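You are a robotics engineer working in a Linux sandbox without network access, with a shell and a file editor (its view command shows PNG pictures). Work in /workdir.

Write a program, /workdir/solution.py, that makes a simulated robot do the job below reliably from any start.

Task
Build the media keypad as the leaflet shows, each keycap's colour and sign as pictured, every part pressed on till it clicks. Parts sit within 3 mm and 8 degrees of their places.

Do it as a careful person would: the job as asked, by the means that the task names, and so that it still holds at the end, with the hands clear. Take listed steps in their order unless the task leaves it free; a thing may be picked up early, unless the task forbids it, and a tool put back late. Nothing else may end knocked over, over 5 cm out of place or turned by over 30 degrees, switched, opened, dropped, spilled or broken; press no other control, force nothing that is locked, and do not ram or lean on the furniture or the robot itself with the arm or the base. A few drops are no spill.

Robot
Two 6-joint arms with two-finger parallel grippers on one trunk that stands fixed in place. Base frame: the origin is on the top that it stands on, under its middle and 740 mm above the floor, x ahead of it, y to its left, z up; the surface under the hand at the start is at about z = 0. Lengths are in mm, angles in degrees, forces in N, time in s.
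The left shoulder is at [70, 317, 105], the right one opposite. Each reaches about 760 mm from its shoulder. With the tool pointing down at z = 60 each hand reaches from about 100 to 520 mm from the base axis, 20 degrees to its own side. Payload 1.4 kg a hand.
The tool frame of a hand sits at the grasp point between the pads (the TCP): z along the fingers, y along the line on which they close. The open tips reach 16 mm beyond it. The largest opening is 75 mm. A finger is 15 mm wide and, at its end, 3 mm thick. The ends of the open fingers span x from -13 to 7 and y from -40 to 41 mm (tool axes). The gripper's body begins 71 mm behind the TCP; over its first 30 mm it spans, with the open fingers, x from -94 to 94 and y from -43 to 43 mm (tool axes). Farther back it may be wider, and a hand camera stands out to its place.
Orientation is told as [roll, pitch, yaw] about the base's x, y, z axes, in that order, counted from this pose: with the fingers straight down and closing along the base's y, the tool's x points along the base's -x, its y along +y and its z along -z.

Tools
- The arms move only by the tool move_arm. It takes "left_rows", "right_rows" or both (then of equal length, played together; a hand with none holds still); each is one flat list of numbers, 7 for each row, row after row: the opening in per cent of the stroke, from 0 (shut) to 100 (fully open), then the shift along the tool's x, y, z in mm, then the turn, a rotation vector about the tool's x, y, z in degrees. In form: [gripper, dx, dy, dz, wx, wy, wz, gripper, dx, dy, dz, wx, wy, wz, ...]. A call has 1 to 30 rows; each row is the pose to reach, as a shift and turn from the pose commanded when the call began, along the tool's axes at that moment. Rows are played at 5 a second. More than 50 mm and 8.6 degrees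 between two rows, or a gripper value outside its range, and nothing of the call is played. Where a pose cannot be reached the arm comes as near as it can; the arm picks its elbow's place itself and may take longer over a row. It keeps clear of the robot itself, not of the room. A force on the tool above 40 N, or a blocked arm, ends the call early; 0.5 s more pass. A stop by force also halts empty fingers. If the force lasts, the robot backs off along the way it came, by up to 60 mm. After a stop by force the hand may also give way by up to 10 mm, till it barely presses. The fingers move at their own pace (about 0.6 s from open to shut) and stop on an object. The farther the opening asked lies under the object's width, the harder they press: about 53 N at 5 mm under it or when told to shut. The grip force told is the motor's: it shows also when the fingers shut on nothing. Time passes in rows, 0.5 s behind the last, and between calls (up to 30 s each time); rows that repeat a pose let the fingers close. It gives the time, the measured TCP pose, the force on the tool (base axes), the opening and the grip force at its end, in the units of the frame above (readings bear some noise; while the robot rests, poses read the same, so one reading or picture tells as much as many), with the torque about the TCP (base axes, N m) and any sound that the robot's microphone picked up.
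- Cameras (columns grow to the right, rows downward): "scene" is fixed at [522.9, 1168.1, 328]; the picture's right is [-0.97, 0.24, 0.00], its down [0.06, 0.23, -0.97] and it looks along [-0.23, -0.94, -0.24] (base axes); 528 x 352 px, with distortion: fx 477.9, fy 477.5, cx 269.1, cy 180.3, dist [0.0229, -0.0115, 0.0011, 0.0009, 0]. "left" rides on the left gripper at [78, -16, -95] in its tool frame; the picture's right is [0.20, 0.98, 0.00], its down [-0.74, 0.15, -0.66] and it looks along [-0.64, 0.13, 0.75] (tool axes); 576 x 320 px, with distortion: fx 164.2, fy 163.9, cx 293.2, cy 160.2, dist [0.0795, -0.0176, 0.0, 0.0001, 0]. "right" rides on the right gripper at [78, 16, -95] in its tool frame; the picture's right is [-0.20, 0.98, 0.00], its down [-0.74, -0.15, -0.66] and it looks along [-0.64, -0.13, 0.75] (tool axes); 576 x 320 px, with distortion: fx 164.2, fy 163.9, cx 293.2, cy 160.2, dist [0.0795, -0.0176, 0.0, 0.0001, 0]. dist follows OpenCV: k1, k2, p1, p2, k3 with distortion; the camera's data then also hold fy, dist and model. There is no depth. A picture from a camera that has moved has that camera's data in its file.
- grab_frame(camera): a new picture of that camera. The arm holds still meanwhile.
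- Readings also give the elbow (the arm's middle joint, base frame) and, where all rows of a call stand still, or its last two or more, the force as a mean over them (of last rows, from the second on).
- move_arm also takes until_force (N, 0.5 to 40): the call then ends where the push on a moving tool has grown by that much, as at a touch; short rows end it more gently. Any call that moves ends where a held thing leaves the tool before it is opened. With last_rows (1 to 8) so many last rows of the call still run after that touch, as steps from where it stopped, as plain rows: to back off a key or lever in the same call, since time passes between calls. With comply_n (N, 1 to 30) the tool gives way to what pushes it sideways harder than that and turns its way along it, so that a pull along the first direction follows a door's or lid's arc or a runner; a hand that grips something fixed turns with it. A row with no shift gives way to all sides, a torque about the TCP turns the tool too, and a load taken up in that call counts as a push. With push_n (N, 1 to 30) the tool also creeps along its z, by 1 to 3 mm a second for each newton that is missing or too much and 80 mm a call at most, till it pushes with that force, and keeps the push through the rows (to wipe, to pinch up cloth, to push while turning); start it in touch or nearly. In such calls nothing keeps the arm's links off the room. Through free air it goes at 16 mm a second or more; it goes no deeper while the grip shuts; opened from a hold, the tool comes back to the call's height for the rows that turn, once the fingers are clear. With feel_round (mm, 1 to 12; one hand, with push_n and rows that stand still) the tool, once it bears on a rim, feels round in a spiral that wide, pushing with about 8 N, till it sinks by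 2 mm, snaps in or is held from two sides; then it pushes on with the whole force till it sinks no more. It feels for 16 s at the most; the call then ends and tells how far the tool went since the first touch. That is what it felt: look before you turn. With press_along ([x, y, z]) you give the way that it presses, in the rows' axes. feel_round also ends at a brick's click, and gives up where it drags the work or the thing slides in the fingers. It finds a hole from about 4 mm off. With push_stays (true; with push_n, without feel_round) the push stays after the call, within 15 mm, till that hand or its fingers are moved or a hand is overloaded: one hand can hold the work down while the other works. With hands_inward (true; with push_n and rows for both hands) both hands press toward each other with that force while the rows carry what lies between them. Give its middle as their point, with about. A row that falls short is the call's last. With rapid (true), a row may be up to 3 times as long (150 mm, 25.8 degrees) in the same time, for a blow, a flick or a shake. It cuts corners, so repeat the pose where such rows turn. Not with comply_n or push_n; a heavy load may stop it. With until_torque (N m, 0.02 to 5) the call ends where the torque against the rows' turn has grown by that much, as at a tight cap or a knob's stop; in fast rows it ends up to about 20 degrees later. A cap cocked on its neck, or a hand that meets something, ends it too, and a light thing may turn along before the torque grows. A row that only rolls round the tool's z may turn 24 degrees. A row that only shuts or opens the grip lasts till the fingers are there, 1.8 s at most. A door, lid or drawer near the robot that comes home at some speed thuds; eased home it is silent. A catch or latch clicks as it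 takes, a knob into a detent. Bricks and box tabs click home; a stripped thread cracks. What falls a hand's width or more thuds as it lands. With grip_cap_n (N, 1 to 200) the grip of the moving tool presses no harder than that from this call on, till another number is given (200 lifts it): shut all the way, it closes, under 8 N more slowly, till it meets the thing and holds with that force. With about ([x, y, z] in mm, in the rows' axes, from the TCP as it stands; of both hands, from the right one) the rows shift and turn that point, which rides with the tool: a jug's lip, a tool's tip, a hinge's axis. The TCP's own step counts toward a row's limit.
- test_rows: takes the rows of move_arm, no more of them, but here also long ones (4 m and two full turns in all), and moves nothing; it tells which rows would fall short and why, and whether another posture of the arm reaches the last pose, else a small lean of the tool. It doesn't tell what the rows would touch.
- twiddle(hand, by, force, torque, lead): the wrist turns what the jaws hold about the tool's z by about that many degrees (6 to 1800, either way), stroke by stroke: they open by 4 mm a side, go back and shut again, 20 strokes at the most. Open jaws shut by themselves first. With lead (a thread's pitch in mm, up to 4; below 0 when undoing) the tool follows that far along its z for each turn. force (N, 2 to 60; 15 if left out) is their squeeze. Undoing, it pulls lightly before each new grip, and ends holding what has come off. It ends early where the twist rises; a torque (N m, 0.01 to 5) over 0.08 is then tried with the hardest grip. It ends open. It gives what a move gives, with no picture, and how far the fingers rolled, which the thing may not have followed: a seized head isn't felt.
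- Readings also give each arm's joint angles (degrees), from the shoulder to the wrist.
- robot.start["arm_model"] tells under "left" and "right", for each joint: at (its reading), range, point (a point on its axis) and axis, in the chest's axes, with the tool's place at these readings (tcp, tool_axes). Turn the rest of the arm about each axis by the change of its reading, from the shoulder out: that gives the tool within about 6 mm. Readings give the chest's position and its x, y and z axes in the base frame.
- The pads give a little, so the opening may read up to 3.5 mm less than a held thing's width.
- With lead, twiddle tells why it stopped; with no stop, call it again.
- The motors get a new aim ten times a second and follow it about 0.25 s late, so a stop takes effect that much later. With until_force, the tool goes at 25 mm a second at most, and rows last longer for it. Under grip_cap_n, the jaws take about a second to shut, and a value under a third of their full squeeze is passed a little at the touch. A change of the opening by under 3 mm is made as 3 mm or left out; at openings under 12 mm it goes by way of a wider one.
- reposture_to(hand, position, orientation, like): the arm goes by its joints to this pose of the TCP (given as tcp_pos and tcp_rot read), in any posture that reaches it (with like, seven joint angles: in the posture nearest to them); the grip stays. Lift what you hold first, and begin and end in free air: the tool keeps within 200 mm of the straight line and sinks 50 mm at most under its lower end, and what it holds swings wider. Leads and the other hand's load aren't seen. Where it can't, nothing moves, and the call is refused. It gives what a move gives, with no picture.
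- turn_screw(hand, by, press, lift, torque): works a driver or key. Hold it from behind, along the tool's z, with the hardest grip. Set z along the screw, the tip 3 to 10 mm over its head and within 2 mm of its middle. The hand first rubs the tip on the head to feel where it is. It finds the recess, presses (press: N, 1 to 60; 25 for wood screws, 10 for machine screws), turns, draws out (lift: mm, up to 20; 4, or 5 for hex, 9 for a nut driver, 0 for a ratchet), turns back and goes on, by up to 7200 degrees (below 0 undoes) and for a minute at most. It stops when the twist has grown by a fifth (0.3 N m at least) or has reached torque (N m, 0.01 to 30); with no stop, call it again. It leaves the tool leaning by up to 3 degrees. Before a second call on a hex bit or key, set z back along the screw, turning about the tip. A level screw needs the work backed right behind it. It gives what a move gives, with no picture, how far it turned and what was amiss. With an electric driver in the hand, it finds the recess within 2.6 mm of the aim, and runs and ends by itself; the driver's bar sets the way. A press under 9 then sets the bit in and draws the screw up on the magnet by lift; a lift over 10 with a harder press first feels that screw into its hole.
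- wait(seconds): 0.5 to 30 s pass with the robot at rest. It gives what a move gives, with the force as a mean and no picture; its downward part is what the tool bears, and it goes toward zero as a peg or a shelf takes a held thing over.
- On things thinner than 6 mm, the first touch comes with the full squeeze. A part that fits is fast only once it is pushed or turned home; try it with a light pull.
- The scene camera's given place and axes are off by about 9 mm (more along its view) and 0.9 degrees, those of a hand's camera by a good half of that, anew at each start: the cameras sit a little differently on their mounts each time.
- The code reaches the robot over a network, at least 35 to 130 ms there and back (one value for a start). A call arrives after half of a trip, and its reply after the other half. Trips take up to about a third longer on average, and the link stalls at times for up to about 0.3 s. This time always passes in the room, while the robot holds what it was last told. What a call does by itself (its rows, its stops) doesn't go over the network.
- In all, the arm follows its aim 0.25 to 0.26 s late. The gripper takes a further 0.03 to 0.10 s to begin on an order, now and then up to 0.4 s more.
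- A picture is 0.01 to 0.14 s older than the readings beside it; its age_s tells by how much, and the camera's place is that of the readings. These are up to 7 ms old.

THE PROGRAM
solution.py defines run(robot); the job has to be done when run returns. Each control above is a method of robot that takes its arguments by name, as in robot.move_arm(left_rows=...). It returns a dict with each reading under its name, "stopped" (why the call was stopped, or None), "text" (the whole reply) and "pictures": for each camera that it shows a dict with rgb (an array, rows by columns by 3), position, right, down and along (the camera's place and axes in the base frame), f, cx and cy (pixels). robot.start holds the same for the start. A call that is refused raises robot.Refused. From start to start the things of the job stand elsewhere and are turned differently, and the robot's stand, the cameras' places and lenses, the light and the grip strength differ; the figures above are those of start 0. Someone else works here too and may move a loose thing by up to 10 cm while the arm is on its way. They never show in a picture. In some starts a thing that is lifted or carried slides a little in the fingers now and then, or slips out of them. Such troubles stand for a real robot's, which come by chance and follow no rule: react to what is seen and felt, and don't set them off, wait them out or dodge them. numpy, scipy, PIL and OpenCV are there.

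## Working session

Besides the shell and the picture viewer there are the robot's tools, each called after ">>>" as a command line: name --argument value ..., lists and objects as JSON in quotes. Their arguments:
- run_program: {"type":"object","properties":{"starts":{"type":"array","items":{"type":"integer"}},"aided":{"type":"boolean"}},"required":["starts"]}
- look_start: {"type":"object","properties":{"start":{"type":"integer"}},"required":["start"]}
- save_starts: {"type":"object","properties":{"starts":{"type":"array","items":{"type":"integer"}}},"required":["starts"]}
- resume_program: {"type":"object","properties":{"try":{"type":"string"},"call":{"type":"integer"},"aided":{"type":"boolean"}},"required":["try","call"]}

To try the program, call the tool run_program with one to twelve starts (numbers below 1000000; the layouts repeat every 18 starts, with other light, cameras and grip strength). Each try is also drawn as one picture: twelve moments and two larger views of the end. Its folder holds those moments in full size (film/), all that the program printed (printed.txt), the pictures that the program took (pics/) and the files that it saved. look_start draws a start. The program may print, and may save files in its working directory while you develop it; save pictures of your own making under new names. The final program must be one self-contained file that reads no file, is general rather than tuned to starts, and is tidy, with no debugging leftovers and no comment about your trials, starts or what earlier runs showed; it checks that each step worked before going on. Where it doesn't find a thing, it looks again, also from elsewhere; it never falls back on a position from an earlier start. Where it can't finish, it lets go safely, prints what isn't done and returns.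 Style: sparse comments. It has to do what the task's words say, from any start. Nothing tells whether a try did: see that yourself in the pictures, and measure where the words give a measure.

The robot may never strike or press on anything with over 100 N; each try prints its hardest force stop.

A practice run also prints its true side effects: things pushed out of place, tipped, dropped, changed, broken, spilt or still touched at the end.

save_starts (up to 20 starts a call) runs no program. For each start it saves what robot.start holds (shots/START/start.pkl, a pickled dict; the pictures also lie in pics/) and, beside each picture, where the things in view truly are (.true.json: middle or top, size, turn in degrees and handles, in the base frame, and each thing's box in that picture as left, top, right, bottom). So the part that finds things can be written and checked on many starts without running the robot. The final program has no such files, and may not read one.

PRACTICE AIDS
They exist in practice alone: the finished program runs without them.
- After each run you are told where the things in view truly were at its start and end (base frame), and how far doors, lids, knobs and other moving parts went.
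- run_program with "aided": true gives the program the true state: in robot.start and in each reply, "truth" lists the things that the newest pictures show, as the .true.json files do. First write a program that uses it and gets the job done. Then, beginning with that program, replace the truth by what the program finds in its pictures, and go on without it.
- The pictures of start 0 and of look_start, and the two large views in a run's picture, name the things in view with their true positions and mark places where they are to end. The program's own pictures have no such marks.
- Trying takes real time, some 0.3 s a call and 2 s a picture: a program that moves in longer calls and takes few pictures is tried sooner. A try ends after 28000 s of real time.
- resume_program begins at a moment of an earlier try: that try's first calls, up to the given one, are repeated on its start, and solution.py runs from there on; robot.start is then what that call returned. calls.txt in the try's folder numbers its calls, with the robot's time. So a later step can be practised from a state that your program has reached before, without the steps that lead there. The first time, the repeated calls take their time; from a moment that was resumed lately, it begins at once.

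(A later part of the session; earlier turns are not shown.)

View /workdir/dev/v.png

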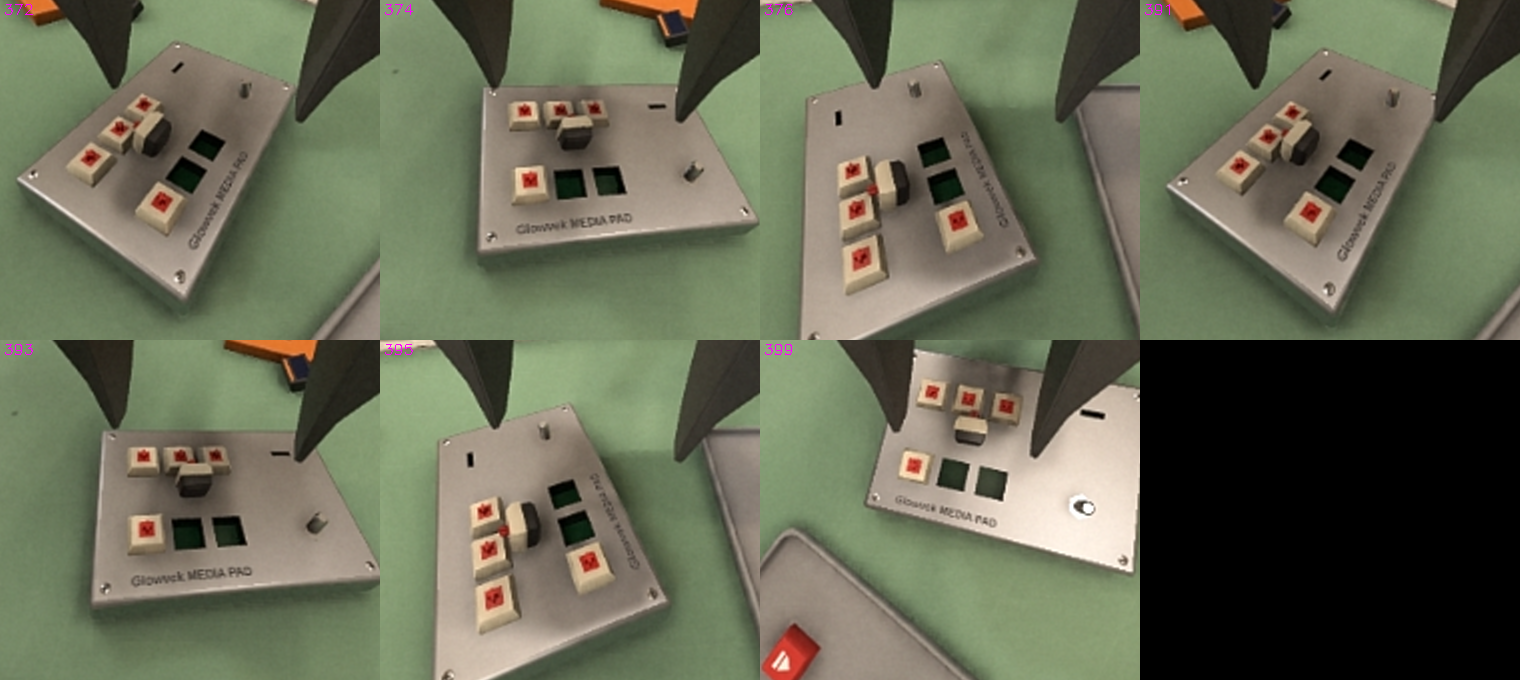

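```bash
cd /workdir && cat src/e_hand.py && cat dev/mk.sh
```

```text
PLAY = np.array([0.21, 0.52, 0.48, 0.24, 0.26, 0.24])
STRAIGHT = 52.0
FULL_GRIP, LIGHT_GRIP = 200, 25


class Sight:
    """The case or the holder as one view shows it, in the hand's frame."""

    def __init__(self, name, height, view, fit):
        self.name, self.height, self.q, self.side = name, height, view.q, view.side
        self.seen, self.information, self.cost = inverse(view.hand) @ fit.pose, fit.information, fit.cost / fit.area


class Gauge:
    """Learns from flat things on the table how the true arm differs from its readings."""

    def __init__(self, arm):
        self.arm, self.marks = arm, {}
        zeros = [0, -1, 0, 0, 0, 0], [0, 2, 2, 2, 2, 2]
        sag = [0, 0.06, 0.08, 0.7, 0, 0], [0, 0.08, 0.1, 0.3, 0.2, 0]
        backlash = [0.14, 0, 0, 0, 0.08, 0.08], [0.04, 0, 0, 0.03, 0.05, 0.04]
        flange = [-2.2, 1.5, 0, -0.2, 0, 0], [1.2, 1.2, 1.2, 0.3, 0.3, 0.3]
        self.state, doubt = np.hstack([zeros, sag, backlash, flange])
        self.spread = np.diag(doubt ** 2)

    def bend(self, q, side):
        return self.state[:6] + self.state[6:12] * self.arm.weight(q) - self.state[12:18] * side

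    def flange(self):
        return nudge(np.eye(4), self.state[18:24])

    def hand(self, q, side):
        return self.arm.pose(q + self.bend(q, side)) @ self.flange()

    def mark(self, name):
        x, y, z, yaw = self.state[self.marks[name]]
        return shift(x, y, z) @ spin(0, 0, yaw)

    def rates(self, q, side, point):
        """How each unknown shifts and turns the hand at a point, and how each joint does."""
        hand, J = self.hand(q, side), self.arm.rates(q + self.bend(q, side), point)[1]
        R, H = hand[:3, :3], np.zeros((6, len(self.state)))
        H[:, :18] = np.hstack([J, J * self.arm.weight(q), -J * side])
        H[:3, 18:21], H[3:, 21:24] = R, R
        H[:3, 21:24] = np.radians(cross(R.T, point - hand[:3, 3])).T
        return H, J

    def agreed(self, views):
        """The gauge taught by those views, one sight of each, that agree best; and their number."""
        options = [(0, 0, self)]
        for first, sights in enumerate(views):
            for lead in sights:
                score, count, gauge = 0, 0, self
                for choices in [[lead]] + views[first + 1:] + views[:first]:
                    steps = [(*gauge.taught(sight), sight) for sight in choices]
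                    steps = [(2 - (surprise / 6) ** 2 - 5 * min(sight.cost, 0.3), taught)
                             for taught, surprise, sight in steps if surprise < 6.5]
                    if steps:
                        gain, gauge = max(steps, key=lambda step: step[0])
                        score, count = score + gain, count + 1
                options.append((score, count, gauge))
        return max(options, key=lambda option: option[0])[:0:-1]

    def taught(self, sight):
        """The gauge after a sight, and how unlikely that sight was, in standard deviations."""
        gauge = copy.copy(self)
        gauge.marks = dict(self.marks)
        return gauge, gauge.learn(sight)

    def learn(self, sight):
        name, q, side, seen = sight.name, sight.q, sight.side, sight.seen
        if name not in self.marks:
            pose = self.hand(q, side) @ seen
            self.marks[name] = np.arange(4) + len(self.state)
            self.state = np.r_[self.state, pose[:2, 3], sight.height, heading(pose[:3, 0])]
            self.spread = np.pad(self.spread, (0, 4))
            self.spread[self.marks[name], self.marks[name]] = np.array([100, 100, 0.3, 30]) ** 2
        before = self.state.copy()
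        for _ in range(3):
            pose = self.hand(q, side) @ seen
            H, J = self.rates(q, side, pose[:3, 3])
            H[[0, 1, 2, 5], self.marks[name]] = -1
            noise = 4 * np.linalg.inv(sight.information + 1e-3 * np.eye(6)) + 0.07 ** 2 * J @ J.T
            noise += np.diag(np.repeat([0.4, 0.15], 3) ** 2)
            surprise = offset(self.mark(name), pose) + H @ (self.state - before)
            total = H @ self.spread @ H.T + noise
            gain = self.spread @ H.T @ np.linalg.inv(total)
            self.state = before + gain @ surprise
        self.spread = self.spread - gain @ total @ gain.T
        return math.sqrt(surprise @ np.linalg.solve(total, surprise))


class Hand:
    """The left hand: where it truly is, how to move it, and what its camera sees."""

    def __init__(self, robot):
        self.robot, self.arm = robot, Arm(robot.start)
        self.gauge = Gauge(self.arm)
        self.q, self.lag, self.side, self.opening = self.arm.rest, np.zeros(6), np.zeros(6), 75.0
        self.snapped, self.barred, self.squeeze = False, [], FULL_GRIP
        self.note(robot.start, self.q)
        view = View(robot.start["pictures"]["left"])
        self.lens, self.balance, self.mount = view.lens, None, None
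        self.drawn_mount = inverse(self.arm.pose(self.q)) @ view.pose

    def note(self, reply, aim):
        R = Rotation.from_euler("xyz", reply["left_tcp_rot"], degrees=True).as_matrix() @ np.diag([-1.0, 1, -1])
        self.reply, self.width = reply, reply["left_width"]
        self.force = np.array(reply.get("left_mean force") or reply["left_force"])
        self.blocked = self.force[2] > 2.2
        heard = str(reply.get("heard"))
        self.snapped = (self.snapped or "snap" in heard or "click" in heard) and "pop" not in heard
        self.follow(frame(R, reply["left_tcp_pos"]), np.array(reply["left_joint angles"])[Arm.JOINTS], aim)

    def follow(self, tool, rough, aim):
        q = self.arm.solve(tool, rough)
        q = rough if q is None or np.abs(q - rough).max() > 1 else q
        self.side = np.clip(self.side + (q - self.q) / 0.15, -1, 1)
        trail = np.where(np.abs(q - self.q) > 0.15, np.sign(q - self.q), aim - q)
        self.q, self.lag = q, np.clip(trail, -PLAY, PLAY)

    @property
    def pose(self):
        return self.gauge.hand(self.q, self.side)

    @property
    def give(self):
        """How far the arm yields to each newton that presses on the hand from below."""
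        return 0.036 * float(np.square(self.arm.rates(self.q)[1][2]).sum())

    def joints(self, pose, near=None):
        """The readings at which the hand is at that pose, or None."""
        q = self.arm.solve(pose @ inverse(self.gauge.flange()), near)
        return None if q is None else q - self.gauge.bend(q, 0)

    def rows(self, poses):
        steps = [inverse(poses[0]) @ pose for pose in poses[1:]]
        return [float(v) for step in steps for v in (self.opening / 0.75, *step[:3, 3], *turn_vector(step))]

    def clears(self, pose):
        """Asks the robot whether the arm keeps off its own body at a pose near the shoulder."""
        inward = (self.arm.root - pose[:3, 3]) * (1, 1, 0)
        if norm(inward) > 230:
            return True
        q = self.joints(shift(*unit(inward) * 3) @ raised(pose, -5))
        if q is None or any(np.abs(q - other).max() < 2.5 for other in self.barred):
            return False
        rows = self.rows([self.arm.pose(between) for between in np.linspace(self.q + self.lag, q, 5)])
        if "no clear posture" in self.robot.test_rows(left_rows=rows)["text"]:
            self.barred.append(q)
            return False
        return True

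    def send(self, aims, sunk=None, **options):
        """Commands joint angles; a hand that bears on something has its command sunk into it, which is taken back."""
        sunk = self.blocked * min(self.force[2], 6) * self.give if sunk is None else sunk
        aims = aims + aims[-1:] * int(np.clip(4 + (STRAIGHT - aims[-1][2]) / 6, 0, 4))
        poses = [raised(self.arm.pose(self.q + self.lag), -sunk)]
        options["grip_cap_n"] = FULL_GRIP if "push_n" in options else self.squeeze
        for first in range(0, len(aims), 24):
            poses = poses[-1:]
            for aim in aims[first:first + 24]:
                step = offset(self.arm.pose(aim), poses[-1])
                count = int(max(norm(step[:3]) / 47, norm(step[3:]) / 8)) + 1
                poses += [nudge(poses[-1], step * (i + 1) / count) for i in range(count)]
            try:
                self.note(self.robot.move_arm(left_rows=self.rows(poses), **options), aim)
            except self.robot.Refused:
                return False
            if self.reply["stopped"]:
                return False
        return True

    def aims(self, stations, stride):
        """Commands that lead through these joint angles, leading each joint by its play."""
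        aims, last = [self.q + self.lag], self.q - self.gauge.state[12:18] * self.side
        for q in stations:
            way = np.where(np.abs(q - last) > 0.04, np.sign(q - last), 0)
            lead = way * (PLAY + self.gauge.state[12:18])
            still = np.clip(aims[-1], last - 1.5 * PLAY, last + 1.5 * PLAY)
            start, aim = np.where(way, last + lead, still), np.where(way, q + lead, still)
            steps = [self.arm.rates(between)[1] @ (aim - start) for between in np.linspace(start, aim, 3)]
            rows = [max(norm(step[:3]) / stride, norm(step[3:]) / 6.5) for step in steps]
            rows.append(np.abs(aim - start)[1:4].max() / (2.5 if min(start[2], aim[2]) < STRAIGHT else 6))
            count = int(max(rows)) + 1
            aims += list(np.linspace(start, aim, count + 1)[1:])
            last = np.where(way, q, last)
        return aims[1:]

    def go(self, poses, stride=30, rest=0, **options):
        stations = [self.joints(pose) for pose in poses]
        if any(self.arm.room(q) < 0 for q in stations):
            return False
        aims = self.aims(stations, stride)
        return self.send(aims + aims[-1:] * rest, **options)

    def creep(self, pose, point, weights):
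        """The small step of the fewest joints that brings a point of the hand there; the others rest mid-play."""
        now, slack = self.pose, self.gauge.state[12:18]
        J = self.arm.rates(self.q + self.gauge.bend(self.q, self.side), place(now, point))[1] * weights[:, None]
        error = offset(pose @ shift(*point), now @ shift(*point)) * weights
        options = []
        for used in itertools.product((0, 1), repeat=6):
            A = J * used
            step = np.linalg.solve(A.T @ A + 0.05 * np.eye(6), A.T @ error)
            lead = (np.sign(step) * (PLAY + slack) - slack * self.side) * used
            risk = np.linalg.norm(J, axis=0) * (0.2 * np.abs(lead - self.lag) + 0.03) * used
            options.append((norm(A @ step - error) ** 2 + norm(risk) ** 2 + 9 * (not any(used)), step + lead))
        return self.q + min(options, key=lambda option: option[0])[1]

    def settle(self, pose, sideways=0.6, upright=1.0, tries=6, point=(2, 0, 16)):
        """Creeps up on a pose until a point of the hand is where it belongs."""
        weights = np.array([1, 1, min(sideways / upright, 2), 0.4, 0.4, 0.4])
        for _ in range(tries):
            error = offset(pose @ shift(*point), self.pose @ shift(*point))
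            if norm(error[:2]) < sideways and abs(error[2]) < upright and norm(error[3:]) < 2.2:
                return True
            if not (self.go([pose], stride=8) if norm(error) > 8 else self.send([self.creep(pose, point, weights)])):
                break
        return False

    def slant(self, point):
        """How a point moves for each millimetre that the shoulder alone lowers it."""
        rate = self.arm.rates(self.q, point)[1][:3, 1]
        return rate / -rate[2]

    def sink(self, depth, rolls=(0, 0)):
        """Lowers the hand by the shoulder alone, which keeps the other joints' play out of it; then rolls it."""
        lag = self.lag * self.blocked
        lag[1] = max(lag[1], PLAY[1])
        turned = np.eye(6)[1] * depth / -self.arm.rates(self.q)[1][2, 1]
        aims = list(np.linspace(self.q + lag, self.q + lag + turned, int(depth / 3) + 2)[1:])
        return self.send(aims + [aims[-1] + np.eye(6)[5] * roll for roll in rolls], 0)

    def wiggle(self, force, roll):
        """Rolls to and fro while bearing down, so that a part slides down a chamfer."""
        return self.sink(max(force - self.force[2], 0) * self.give, (roll, roll, -roll, -roll) * 3 + (0, 0, 0))

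    def ease(self):
        """Takes back a push without moving."""
        for _ in range(4):
            if self.force[2] > 3:
                self.stay(3, min(0.8 * self.give * self.force[2], 40))

    def stay(self, rows, sunk=0, **options):
        return self.send([self.q + self.lag] * rows, sunk, **options)

    def grip(self, opening):
        """Moves the fingers with the joints mid-play, or their shudder would shift the arm."""
        self.opening = opening
        self.send([self.q] * (3 if opening else 5), 0)

    def look(self):
        if self.q[2] < STRAIGHT:
            self.stay(2)  # A nearly straight arm is slow to come to rest.
        view = View(self.robot.grab_frame(camera="left")["pictures"]["left"], self.lens, self.balance)
        self.follow(view.pose @ inverse(self.drawn_mount), self.q, self.q + self.lag)
        view.q, view.side, self.balance = self.q, self.side, view.balance
        if self.mount is None:
            self.find_fingers(view)
        self.locate(view).hide(finger_pieces(self.width, more=1.0), view.hand)
        return view

    def locate(self, view):
        view.hand = self.gauge.hand(view.q, view.side)
        view.pose = view.hand @ self.mount
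        return view

    def find_fingers(self, view):
        """Measures where the camera sits on the hand."""
        view.pose = self.drawn_mount
        fit = Fit(Model(finger_pieces(self.width)), [view], np.eye(4), (5, 0.1), ((8, 8), (4, 8), (2, 6), (1, 8)))
        # The pads meet things a little beyond the fingers' visible ends.
        self.mount = shift(0.8, 0, -1.2) @ inverse(fit.pose) @ self.drawn_mount


#!/bin/bash
cd /workdir; cat src/[a-y]_*.py dev/rec.py dev/x0.py dev/$1.py > solution.py; python -c "compile(open('solution.py').read(),'s','exec')"
```

```bash
cd /workdir && cat src/j_job.py
```

```text
class Mishap(Exception):
    """Something did not go as planned; the step is begun anew."""


class Job:
    """Picks each part, turns it handy if need be, and presses it home."""

    def __init__(self, robot):
        self.survey = Survey(robot)
        self.hand, self.room, self.planner = self.survey.hand, self.survey.room, Planner(self.survey)
        self.obstructed, self.askew, self.drag = False, False, -1.2
        self.faults = Mishap, robot.Refused, ArithmeticError, ValueError, cv2.error

    def check(self, arrived=True):
        if self.survey.held and self.hand.width < 1.5:
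            raise Mishap("it slipped out")
        if not arrived:
            raise Mishap("the arm did not get there")

    def go(self, pose, **options):
        self.check(self.hand.go([pose], **options))

    def travel(self, pose):
        load = self.survey.load
        self.check(self.room.travel(self.room.above(pose, load), load))

    def lower(self, height, stride=4):
        """Straight up or down to a height; a hand that has borne on something may need more than one go to rise."""
        start = self.hand.pose
        for _ in range(3):
            self.go(self.room.leant(raised(start, height - start[2, 3])), stride=stride, rest=2)
            if height < start[2, 3] or self.hand.pose[2, 3] > height - 3.5:
                break

    def bearing(self, height):
        """How far above a height the hand bears on something, allowing for the arm's unread bending."""
        return self.hand.pose[2, 3] - height + 0.058 * self.hand.give * self.hand.force[2]

    def feel(self, height, beyond=4):
        """Goes on down till it bears on something; how far above a height that was, or None."""
        hand = self.hand
        for _ in range(5):
            left = hand.pose[2, 3] - height
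            if hand.force[2] > 3.2:
                return self.bearing(height)
            if left < -beyond:
                break
            self.check(hand.sink(1.6 * hand.give if hand.blocked else max(left, 0) + 1 + 3.2 * hand.give))
        return None

    def wanted(self):
        return list({site.kind.name: site.kind for site in SITES if site not in self.survey.seated}.values())

    def refresh(self, near):
        """Finds the holder and the tray anew if they lay near a point."""
        for name in ("holder", "tray"):
            if self.room.low[name][0].gap([near]) < 110:
                self.survey.notice(self.survey.find(name), self.wanted())

    def hunt(self, kind):
        """Looks over the table till a part of a kind is seen."""
        self.hand.opening = 75
        for yaw in (0, 60, -60):
            for view in self.survey.sweep(yaw):
                if any(part.kind is kind for part in self.survey.notice(view, self.wanted())):
                    return
            self.survey.mistaken, self.survey.dropped = [], True
        raise Stuck(f"no {kind.name} is to be seen")

    def on_case(self, part):
        return self.room.floor(part.centre) == CASE_HEIGHT

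    def choose(self, kind):
        """The handiest part of a kind, or the likeliest if there is only one such; any on the case goes first."""
        def effort(part):
            tried = sum(norm((pose[:3, 3] - part.centre)[:2]) < 30 for pose in self.planner.failed)
            far = norm(part.centre - self.room.arm.root) - 300 * min(part.merit, 0.5)
            return (far if kind is SWITCH else -1000 * part.refine().merit) + 400 * tried - 1500 * self.on_case(part)

        if not any(part.kind is kind for part in self.room.parts):
            self.hunt(kind)
        return min((part for part in self.room.parts if part.kind is kind), key=effort).refine()

    def examine(self, view, kind, near):
        """The part of a kind nearest to a point, measured closely and with its neighbours noted, or None."""
        for name in self.survey.HEIGHTS:
            if self.room.low[name][0].gap([near]) < (45 if name == "holder" else 12):
                self.survey.track(name, view)
        centre, rounds = near, [(self.wanted(), 55), ([kind], 130), (self.wanted(), 55)]
        for kinds, radius in rounds[:1] if self.room.floor(near) == CASE_HEIGHT else rounds:
            parts = [part for part in self.survey.notice(view, kinds, centre, radius) if part.kind is kind]
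            part = min(parts, key=lambda part: norm(part.centre - near), default=None)
            if part and radius < 100 and norm(part.centre - centre) < 30:
                return part if part.refine().merit > 0.08 else None
            centre = part.centre if part and radius > 100 else centre
        return None

    def hover(self, grasp):
        """Brings the open fingers over a grasp, high enough for the camera to look down on the part."""
        hand, point = self.hand, grasp.core[:3, 3]
        hand.opening = max(grasp.opening, 56)
        self.planner.failed.append(grasp.pose)
        self.travel(grasp.pose)
        self.planner.failed.pop()
        tips, eye = place(grasp.pose, fingers_at(grasp.opening, hand.opening)), (grasp.pose @ hand.mount)[:3, 3] - point
        clear = max([24] + [block.under(tips, 15).max() for block in self.room.blocks(point)]) + 4 - tips[:, 2].min()
        heights = np.linspace(max(0.68 * norm(eye[:2]) - eye[2], clear), clear, 4)
        poses = [raised(grasp.pose, height) for height in heights]
        self.go(next(filter(self.room.reaches, poses), poses[-1]), rest=1)

    def rake(self, part):
        """Draws a part nearer if it lies too far out for a grasp."""
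        self.room.parts = [other for other in self.room.parts if other is part or norm(other.centre - part.centre) > 35]
        start, end = self.planner.stroke(part)
        if start is not None:
            self.hand.opening, self.survey.dropped = 0, True
            self.travel(end)
            self.go(raised(start, 28), stride=15)
            self.go(start, stride=6, rest=1)
            self.go(end, stride=6)
            part.lay(shift(*(end - start)[:3, 3]) @ part.pose)

    def approach(self, site):
        """Measures a part from close by and brings the fingers over it; there is no grasp if it stands in its place."""
        part = known = self.choose(site.kind)
        over, steady, yaws = None, False, [-50] * self.survey.dropped + [50, 0]
        for looks in range(4 + len(yaws)):
            grasp = part and self.planner.grasp(site, part.pose, part, like=over)
            if grasp:
                step = offset(grasp.pose, over.pose) if over else np.full(6, 99)
                if norm(step[:2]) < 8 and norm(step[3:]) < 15:
                    return part, grasp
                self.hover(grasp)
                if steady and looks > 1:
                    return part, grasp
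                view = self.survey.look()
            elif yaws:
                self.hand.opening = 75
                view = self.survey.look_at(known.centre, 55, yaws.pop(), 10, 30)
            else:
                break
            over, part = grasp, self.examine(view, site.kind, known.centre)
            if part and site.holds(part, self.survey.places["case"]):
                return part, None
            steady, known = part and norm(part.centre - known.centre) < 7, part or known
        if part:
            self.planner.failed.append(part.pose)
            self.rake(part)
        else:
            self.room.parts = [other for other in self.room.parts
                               if other.kind is not known.kind or norm((other.centre - known.centre)[:2]) > 15]
            self.survey.mistaken.append(known)
        self.askew = self.on_case(known) or not any(other.kind is site.kind for other in self.room.parts)
        self.refresh(known.centre)
        raise Mishap("no way to grasp it" if part else "it is not where it was")

    def take(self, part, grasp):
        kind, hand, pose, goal = part.kind, self.hand, part.pose, grasp.pose
        hand.grip(grasp.opening)
        over = 2 * part.block.half[2] + 2.5 - place(goal, fingers_at(grasp.opening))[:, 2].min()
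        self.go(raised(goal, over))
        hand.settle(raised(goal, over), 0.3 * grasp.spare, 2.0)
        tried = sum(norm((other[:3, 3] - goal[:3, 3])[:2]) < 20 for other in self.planner.failed)
        self.planner.failed.append(goal)
        if grasp.drop is None:
            self.lower(goal[2, 3])
            height, error = hand.pose[2, 3] - goal[2, 3] if hand.blocked else 0, 0
        else:
            self.lower(goal[2, 3] - grasp.drop - 1 - 3.2 * hand.give)
            height = self.feel(goal[2, 3] - grasp.drop)
            height = error = -3 if height is None else height
        if height > 3.3 + hand.give / 3 + 1.5 * tried:
            raise Mishap("a finger met something")
        pose = kind.sighted(pose, part.eye, part.centre, part.floor[0] + error, part.floor[1])
        goal = shift(*(pose - part.pose)[:3, 3]) @ goal
        self.lower(goal[2, 3])
        if not (grasp.direct and hand.settle(goal, 0.45 * grasp.spare, 0.6 if kind is SWITCH else 0.9, 4)):
            hand.settle(goal, 0.7 * grasp.spare, 1.5, 5)
        # The full squeeze can shoot a switch out of the fingertips by its tapered top.
        hand.squeeze = LIGHT_GRIP if kind is SWITCH else FULL_GRIP
        hand.grip(0)
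        if hand.width < 1.5:
            hand.grip(grasp.opening)
            raise Mishap("the fingers shut on nothing")
        self.planner.failed.pop()
        self.room.parts.remove(part)
        inside = grasp.held(hand.pose, pose)
        sure = -2.2 < hand.width - grasp.width < 0.3 and (not part.leans or kind is DISPLAY)
        self.survey.held, view = Held(kind, inside, sure, part.votes), self.survey.look()
        upright = not part.leans and pose[2, 2] > 0.99
        pitch = 0.3 if upright else 4 if part.leans or grasp.skew > 3 else 0.7
        self.measure_hold(view, kind.gripped if upright else kind.model, (3, 0.3, 0.1, 0.3, pitch, 0.7))
        self.survey.held.reread(view)
        self.check(self.room.lift(self.survey.load))

    def measure_hold(self, view, model, slack):
        """Fits the held part in a view; the slack runs across, along the closing line, and down."""
        held, axes = self.survey.held, hand_frame(view.hand[:3, 1], 0)[:3, :3]
        stiffness = np.kron(np.eye(2), axes) @ np.diag(1 / np.square(slack)) @ np.kron(np.eye(2), axes.T)
        guess = view.hand @ held.pose
        around, signed = place(guess, held.kind.model.corners), held.kind.marks and model is held.kind.gripped
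        fits = [Fit(model, [view], shift(*axes[:, 0] * aside) @ guess, stiffness, ((1, 12),), guess, around)
                for aside in ((0, 2, -2, 4, -4) if signed else (0, 2, -2))]
        fit = min(fits, key=lambda fit: (-held.kind.legible(view, fit.pose) if signed else 0, fit.cost))
        held.pose, step = inverse(view.hand) @ fit.pose, offset(fit.pose, guess)
        held.sure &= abs(step[5]) < 2.7 and (norm(step[:2]) < 5 or model is held.kind.model)

    def set_down(self, site):
        held, hand = self.survey.held, self.hand
        pose, rest = self.planner.put_down(site, held)
        self.planner.left.append(pose)
        self.travel(pose)
        self.go(raised(pose, 7), stride=15)
        self.lower(pose[2, 3] - 6)
        height = self.feel(pose[2, 3])
        if height is not None and height > 9.5 and not held.baulked:
            held.baulked = True
            self.planner.failed.append(pose)
            raise Mishap("something lies in the way")
        hand.ease()
        self.let_go(10)
        self.room.parts.append(Part(held.kind, rest))

    def let_go(self, more):
        self.survey.held = None
        self.hand.grip(self.hand.width + more)

    def see_case(self, same_height=False):
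        """Measures the case and the held part in one view; false if either has to be approached anew."""
        view, held = self.survey.look(), self.survey.held
        if not self.survey.track("case", view, same_height):
            self.survey.track("case", self.survey.find("case"))
            return False
        before = held.pose
        self.measure_hold(view, held.kind.gripped, (3, 0.2, 0.1, 0.3, 0.3, 0.5))
        step = offset(held.pose, before)
        if norm(step[:3]) < 0.7 and abs(step[5]) < 0.6:
            held.pose = before
        return not held.reread(view) and held.sure

    def goal(self, seat, height):
        """The hand's pose that holds the part at a height over a pose in the case."""
        return self.survey.places["case"] @ raised(seat, height) @ inverse(self.survey.held.pose)

    def aim(self, site, pose, fine):
        """Settles the hand just above a pose, so that sinking will bring it there."""
        hand, held = self.hand, self.survey.held
        foot = place(held.pose, (0, 0, -held.kind.foot))
        drift = hand.slant(place(hand.pose, foot)) * (site.entry - site.clear)
        if norm(offset(pose, hand.pose)[:3]) > site.clear - site.entry + 6:
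            self.go(raised(pose, site.clear - site.entry + 2), stride=12)
        pose = shift(*drift) @ pose
        if hand.settle(pose, fine, 1.2, 4, foot):
            return
        self.obstructed = norm(offset(pose @ shift(*foot), hand.pose @ shift(*foot))[:2]) > 3.2
        if self.obstructed:
            raise Mishap("something on the case is in the way")
        hand.settle(pose, fine, 1.2, 4, foot)

    def touch_off(self, site, pose):
        """Rests the held part on the bare plate, which tells its height in the fingers."""
        hand, held = self.hand, self.survey.held
        self.aim(site, pose, 1.5)
        error = self.feel(pose[2, 3], 5)
        self.lower(hand.pose[2, 3] + (5 if held.kind.foot else 24), 6)
        self.drag = min(hand.force[2], -0.9)
        if error is None or error > 5:
            return False
        ray = held.kind.centre(held.pose) - hand.mount[:3, 3]
        held.pose = shift(*ray * error / -(hand.pose[2, :3] @ ray)) @ held.pose
        return True

    def offer(self, site, pose, again):
        """Lowers the held part into its place and pushes it if it seems to have found it; how high it then stands."""
        hand, seated = self.hand, pose[2, 3] - site.entry
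        self.aim(site, pose, site.fine)
        hand.snapped = False
        if self.feel(seated + site.catch, 6) is None:
            return -math.inf
        if (-5 if again and site.kind is not SWITCH else site.inside) < self.bearing(seated) < site.entry + 2:
            self.check(hand.wiggle(9, 5 if again else 3))
        height = self.bearing(seated)
        if -5 < height < site.doubt and site.kind is not SWITCH:
            self.push()
        return height

    def tug(self):
        """Lifts the held part a little; if the case's weight hangs on it, it is worked in further instead."""
        hand, height = self.hand, self.hand.pose[2, 3]
        self.lower(height + 9)
        fast = hand.force[2] < self.drag - 1.3
        if fast:
            self.lower(height)
            self.feel(height)
            self.check(hand.wiggle(9, 4))
            self.push()
        return fast

    def insert(self, site):
        """Puts the held part into its place; false if it has to be put down first."""
        held, near, obstacles = self.survey.held, False, 0
        steps = np.array([(0, 0), (0, 0), (1, 0), (-1, 0), (0, 1), (0, -1), (2, 0), (-2, 0), (0, 2), (0, -2)])
        for tries, aside in enumerate(steps * (1.3 if site.kind is SWITCH else 0.9)):
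            seat = self.planner.insertion(site, held.pose) if held.sure and obstacles < 3 else None
            if seat is None:
                break
            if not near:
                bare = frame(seat[:3, :3], site.bare)
                self.travel(self.goal(bare, 0))
                near = self.see_case() and self.touch_off(site, self.goal(bare, 0))
                obstacles += not near
            if near:
                self.go(self.goal(seat, site.watch) @ shift(-10 * (held.kind is DISPLAY), 0, 0), stride=12, rest=1)
                near = self.see_case(same_height=True)
            if near:
                height = self.offer(site, self.goal(seat, site.entry) @ shift(*aside, 0), tries > 0)
                inside = self.hand.snapped or site.kind is SWITCH and -5 < height < site.inside
                if inside or self.tug():
                    self.fasten(site, tight=not inside)
                    return True
                self.lower(max(self.hand.pose[2, 3], self.goal(seat, site.clear)[2, 3]) + 2, 6)
                if not -5 < height < site.entry + 2.5:
                    near, obstacles = False, obstacles + 1
        self.obstructed = obstacles > 2
        return False

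    def push(self):
        for force in (20, 30):
            if not self.hand.snapped:
                self.check(self.hand.stay(7, push_n=force, press_along=(-self.hand.pose[2, :3]).tolist()))
        self.hand.ease()

    def press(self, site):
        """Presses on a part in its place with shut fingertips; false if they do not meet it where they should."""
        hand, kind = self.hand, site.kind
        top = (0, 4 * (kind is DISPLAY), kind.high[2] - 0.8 * (kind is SWITCH))
        top = place(self.survey.places["case"] @ site.pose, top)
        lowest_edge = 0 if kind is SWITCH else -5 * np.clip(8 * hand.pose[2, 0], -1, 1)
        pose = frame(hand.pose[:3, :3], top) @ shift(-1.85 - lowest_edge, 0, -16.8)
        self.lower(pose[2, 3] + 11, 6)
        hand.grip(0)
        if hand.width > 1.5:
            self.let_go(24)
            return False
        hand.settle(shift(*hand.slant(top) * -4) @ raised(pose, 1.5), 1.2, 1.8)
        height = self.feel(pose[2, 3] + 1.5)
        met = height is not None and -4 < height < 4
        if met:
            self.push()
        return met

    def fasten(self, site, tight):
        """Lets go of a part in its place, and presses on it if it has not clicked yet."""
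        self.hand.ease()
        self.let_go(12)
        self.survey.dropped = True
        self.room.parts.append(Part(site.kind, self.survey.places["case"] @ site.pose))
        if not (self.hand.snapped or self.press(site) and (self.hand.snapped or tight)):
            raise Mishap("no click was heard")

    def grope(self, site):
        """Pinches whatever lies over a switch's hole, for one askew in it is hard to make out; true if it holds any."""
        hand, hold = self.hand, shift(1.85, 0, 16) @ DOWN
        seat, hand.opening = self.planner.insertion(site, hold), 38
        if seat is None:
            return False
        self.travel(self.survey.places["case"] @ seat @ inverse(hold))
        self.survey.track("case", self.survey.look())
        pose = self.survey.places["case"] @ seat @ inverse(hold)
        hand.settle(raised(pose, 20), 1.2, 2)
        self.lower(pose[2, 3] - 3.2 * hand.give)
        self.feel(pose[2, 3])
        hand.ease()
        hand.squeeze = LIGHT_GRIP
        hand.grip(0)
        self.survey.held = Held(SWITCH, hold, sure=False) if hand.width > 1.5 else None
        return self.survey.held is not None

    def recover(self):
        held = self.survey.held
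        if held and self.hand.width < 1.5:
            self.survey.held, self.survey.dropped = None, True
            self.room.parts.append(Part(held.kind, held.kind.settled(self.hand.pose @ held.pose)[0]))
        self.room.lift(self.survey.load)

    def attempt(self, site):
        """One round of fetching a part and fitting it; true if it is home."""
        survey = self.survey
        askew, self.askew = self.askew and site.kind is SWITCH, False
        if askew and self.grope(site) and self.tug():
            self.fasten(site, tight=True)
            return True
        if survey.held is None:
            part, grasp = self.approach(site)
            if grasp is None:
                return self.press(site)
            self.take(part, grasp)
        if not self.obstructed and self.insert(site):
            return True
        self.set_down(site)
        if self.obstructed:
            self.hand.opening, self.obstructed, survey.dropped, survey.mistaken = 75, False, True, []
            for yaw in (0, 70, -70):
                view = survey.look_at(survey.places["case"][:3, 3], 70, yaw)
                survey.track("case", view)
                survey.notice(view, [site.kind], survey.places["case"][:3, 3], 90)
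            self.askew = not any(map(self.on_case, self.room.parts))
        return False

    def mount(self, site):
        self.planner.left, self.survey.dropped, self.hand.snapped = [], False, False
        for _ in range(16):
            try:
                if self.attempt(site):
                    clicked = self.hand.snapped
                    self.room.lift()
                    if not clicked:
                        print(f"{site.name}: pressed home, but no click was heard")
                    elif not self.hand.snapped:
                        raise Mishap("it came loose again")
                    self.survey.seat(site)
                    return
            except self.faults as mishap:
                print(f"{site.name}: {mishap}; trying again")
                self.recover()
        raise Stuck(f"the {site.name} could not be fitted")

    def withdraw(self):
        """Puts down what is held and leaves the hand clear."""
        try:
            if self.survey.held:
                self.set_down(SITES[len(self.survey.seated)])
        except (Stuck, *self.faults):
            self.let_go(10)
        self.room.lift()
        self.hand.go([raised(self.hand.pose, 40)])

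    def work(self):
        try:
            self.survey.begin()
            for site in SITES:
                self.mount(site)
        except (Stuck, *self.faults) as stuck:
            print(f"Stopped: {stuck}.")
        self.withdraw()
        missing = [site.name for site in SITES if site not in self.survey.seated]
        print("Not fitted: " + ", ".join(missing) if missing else "The keypad is built.")
```

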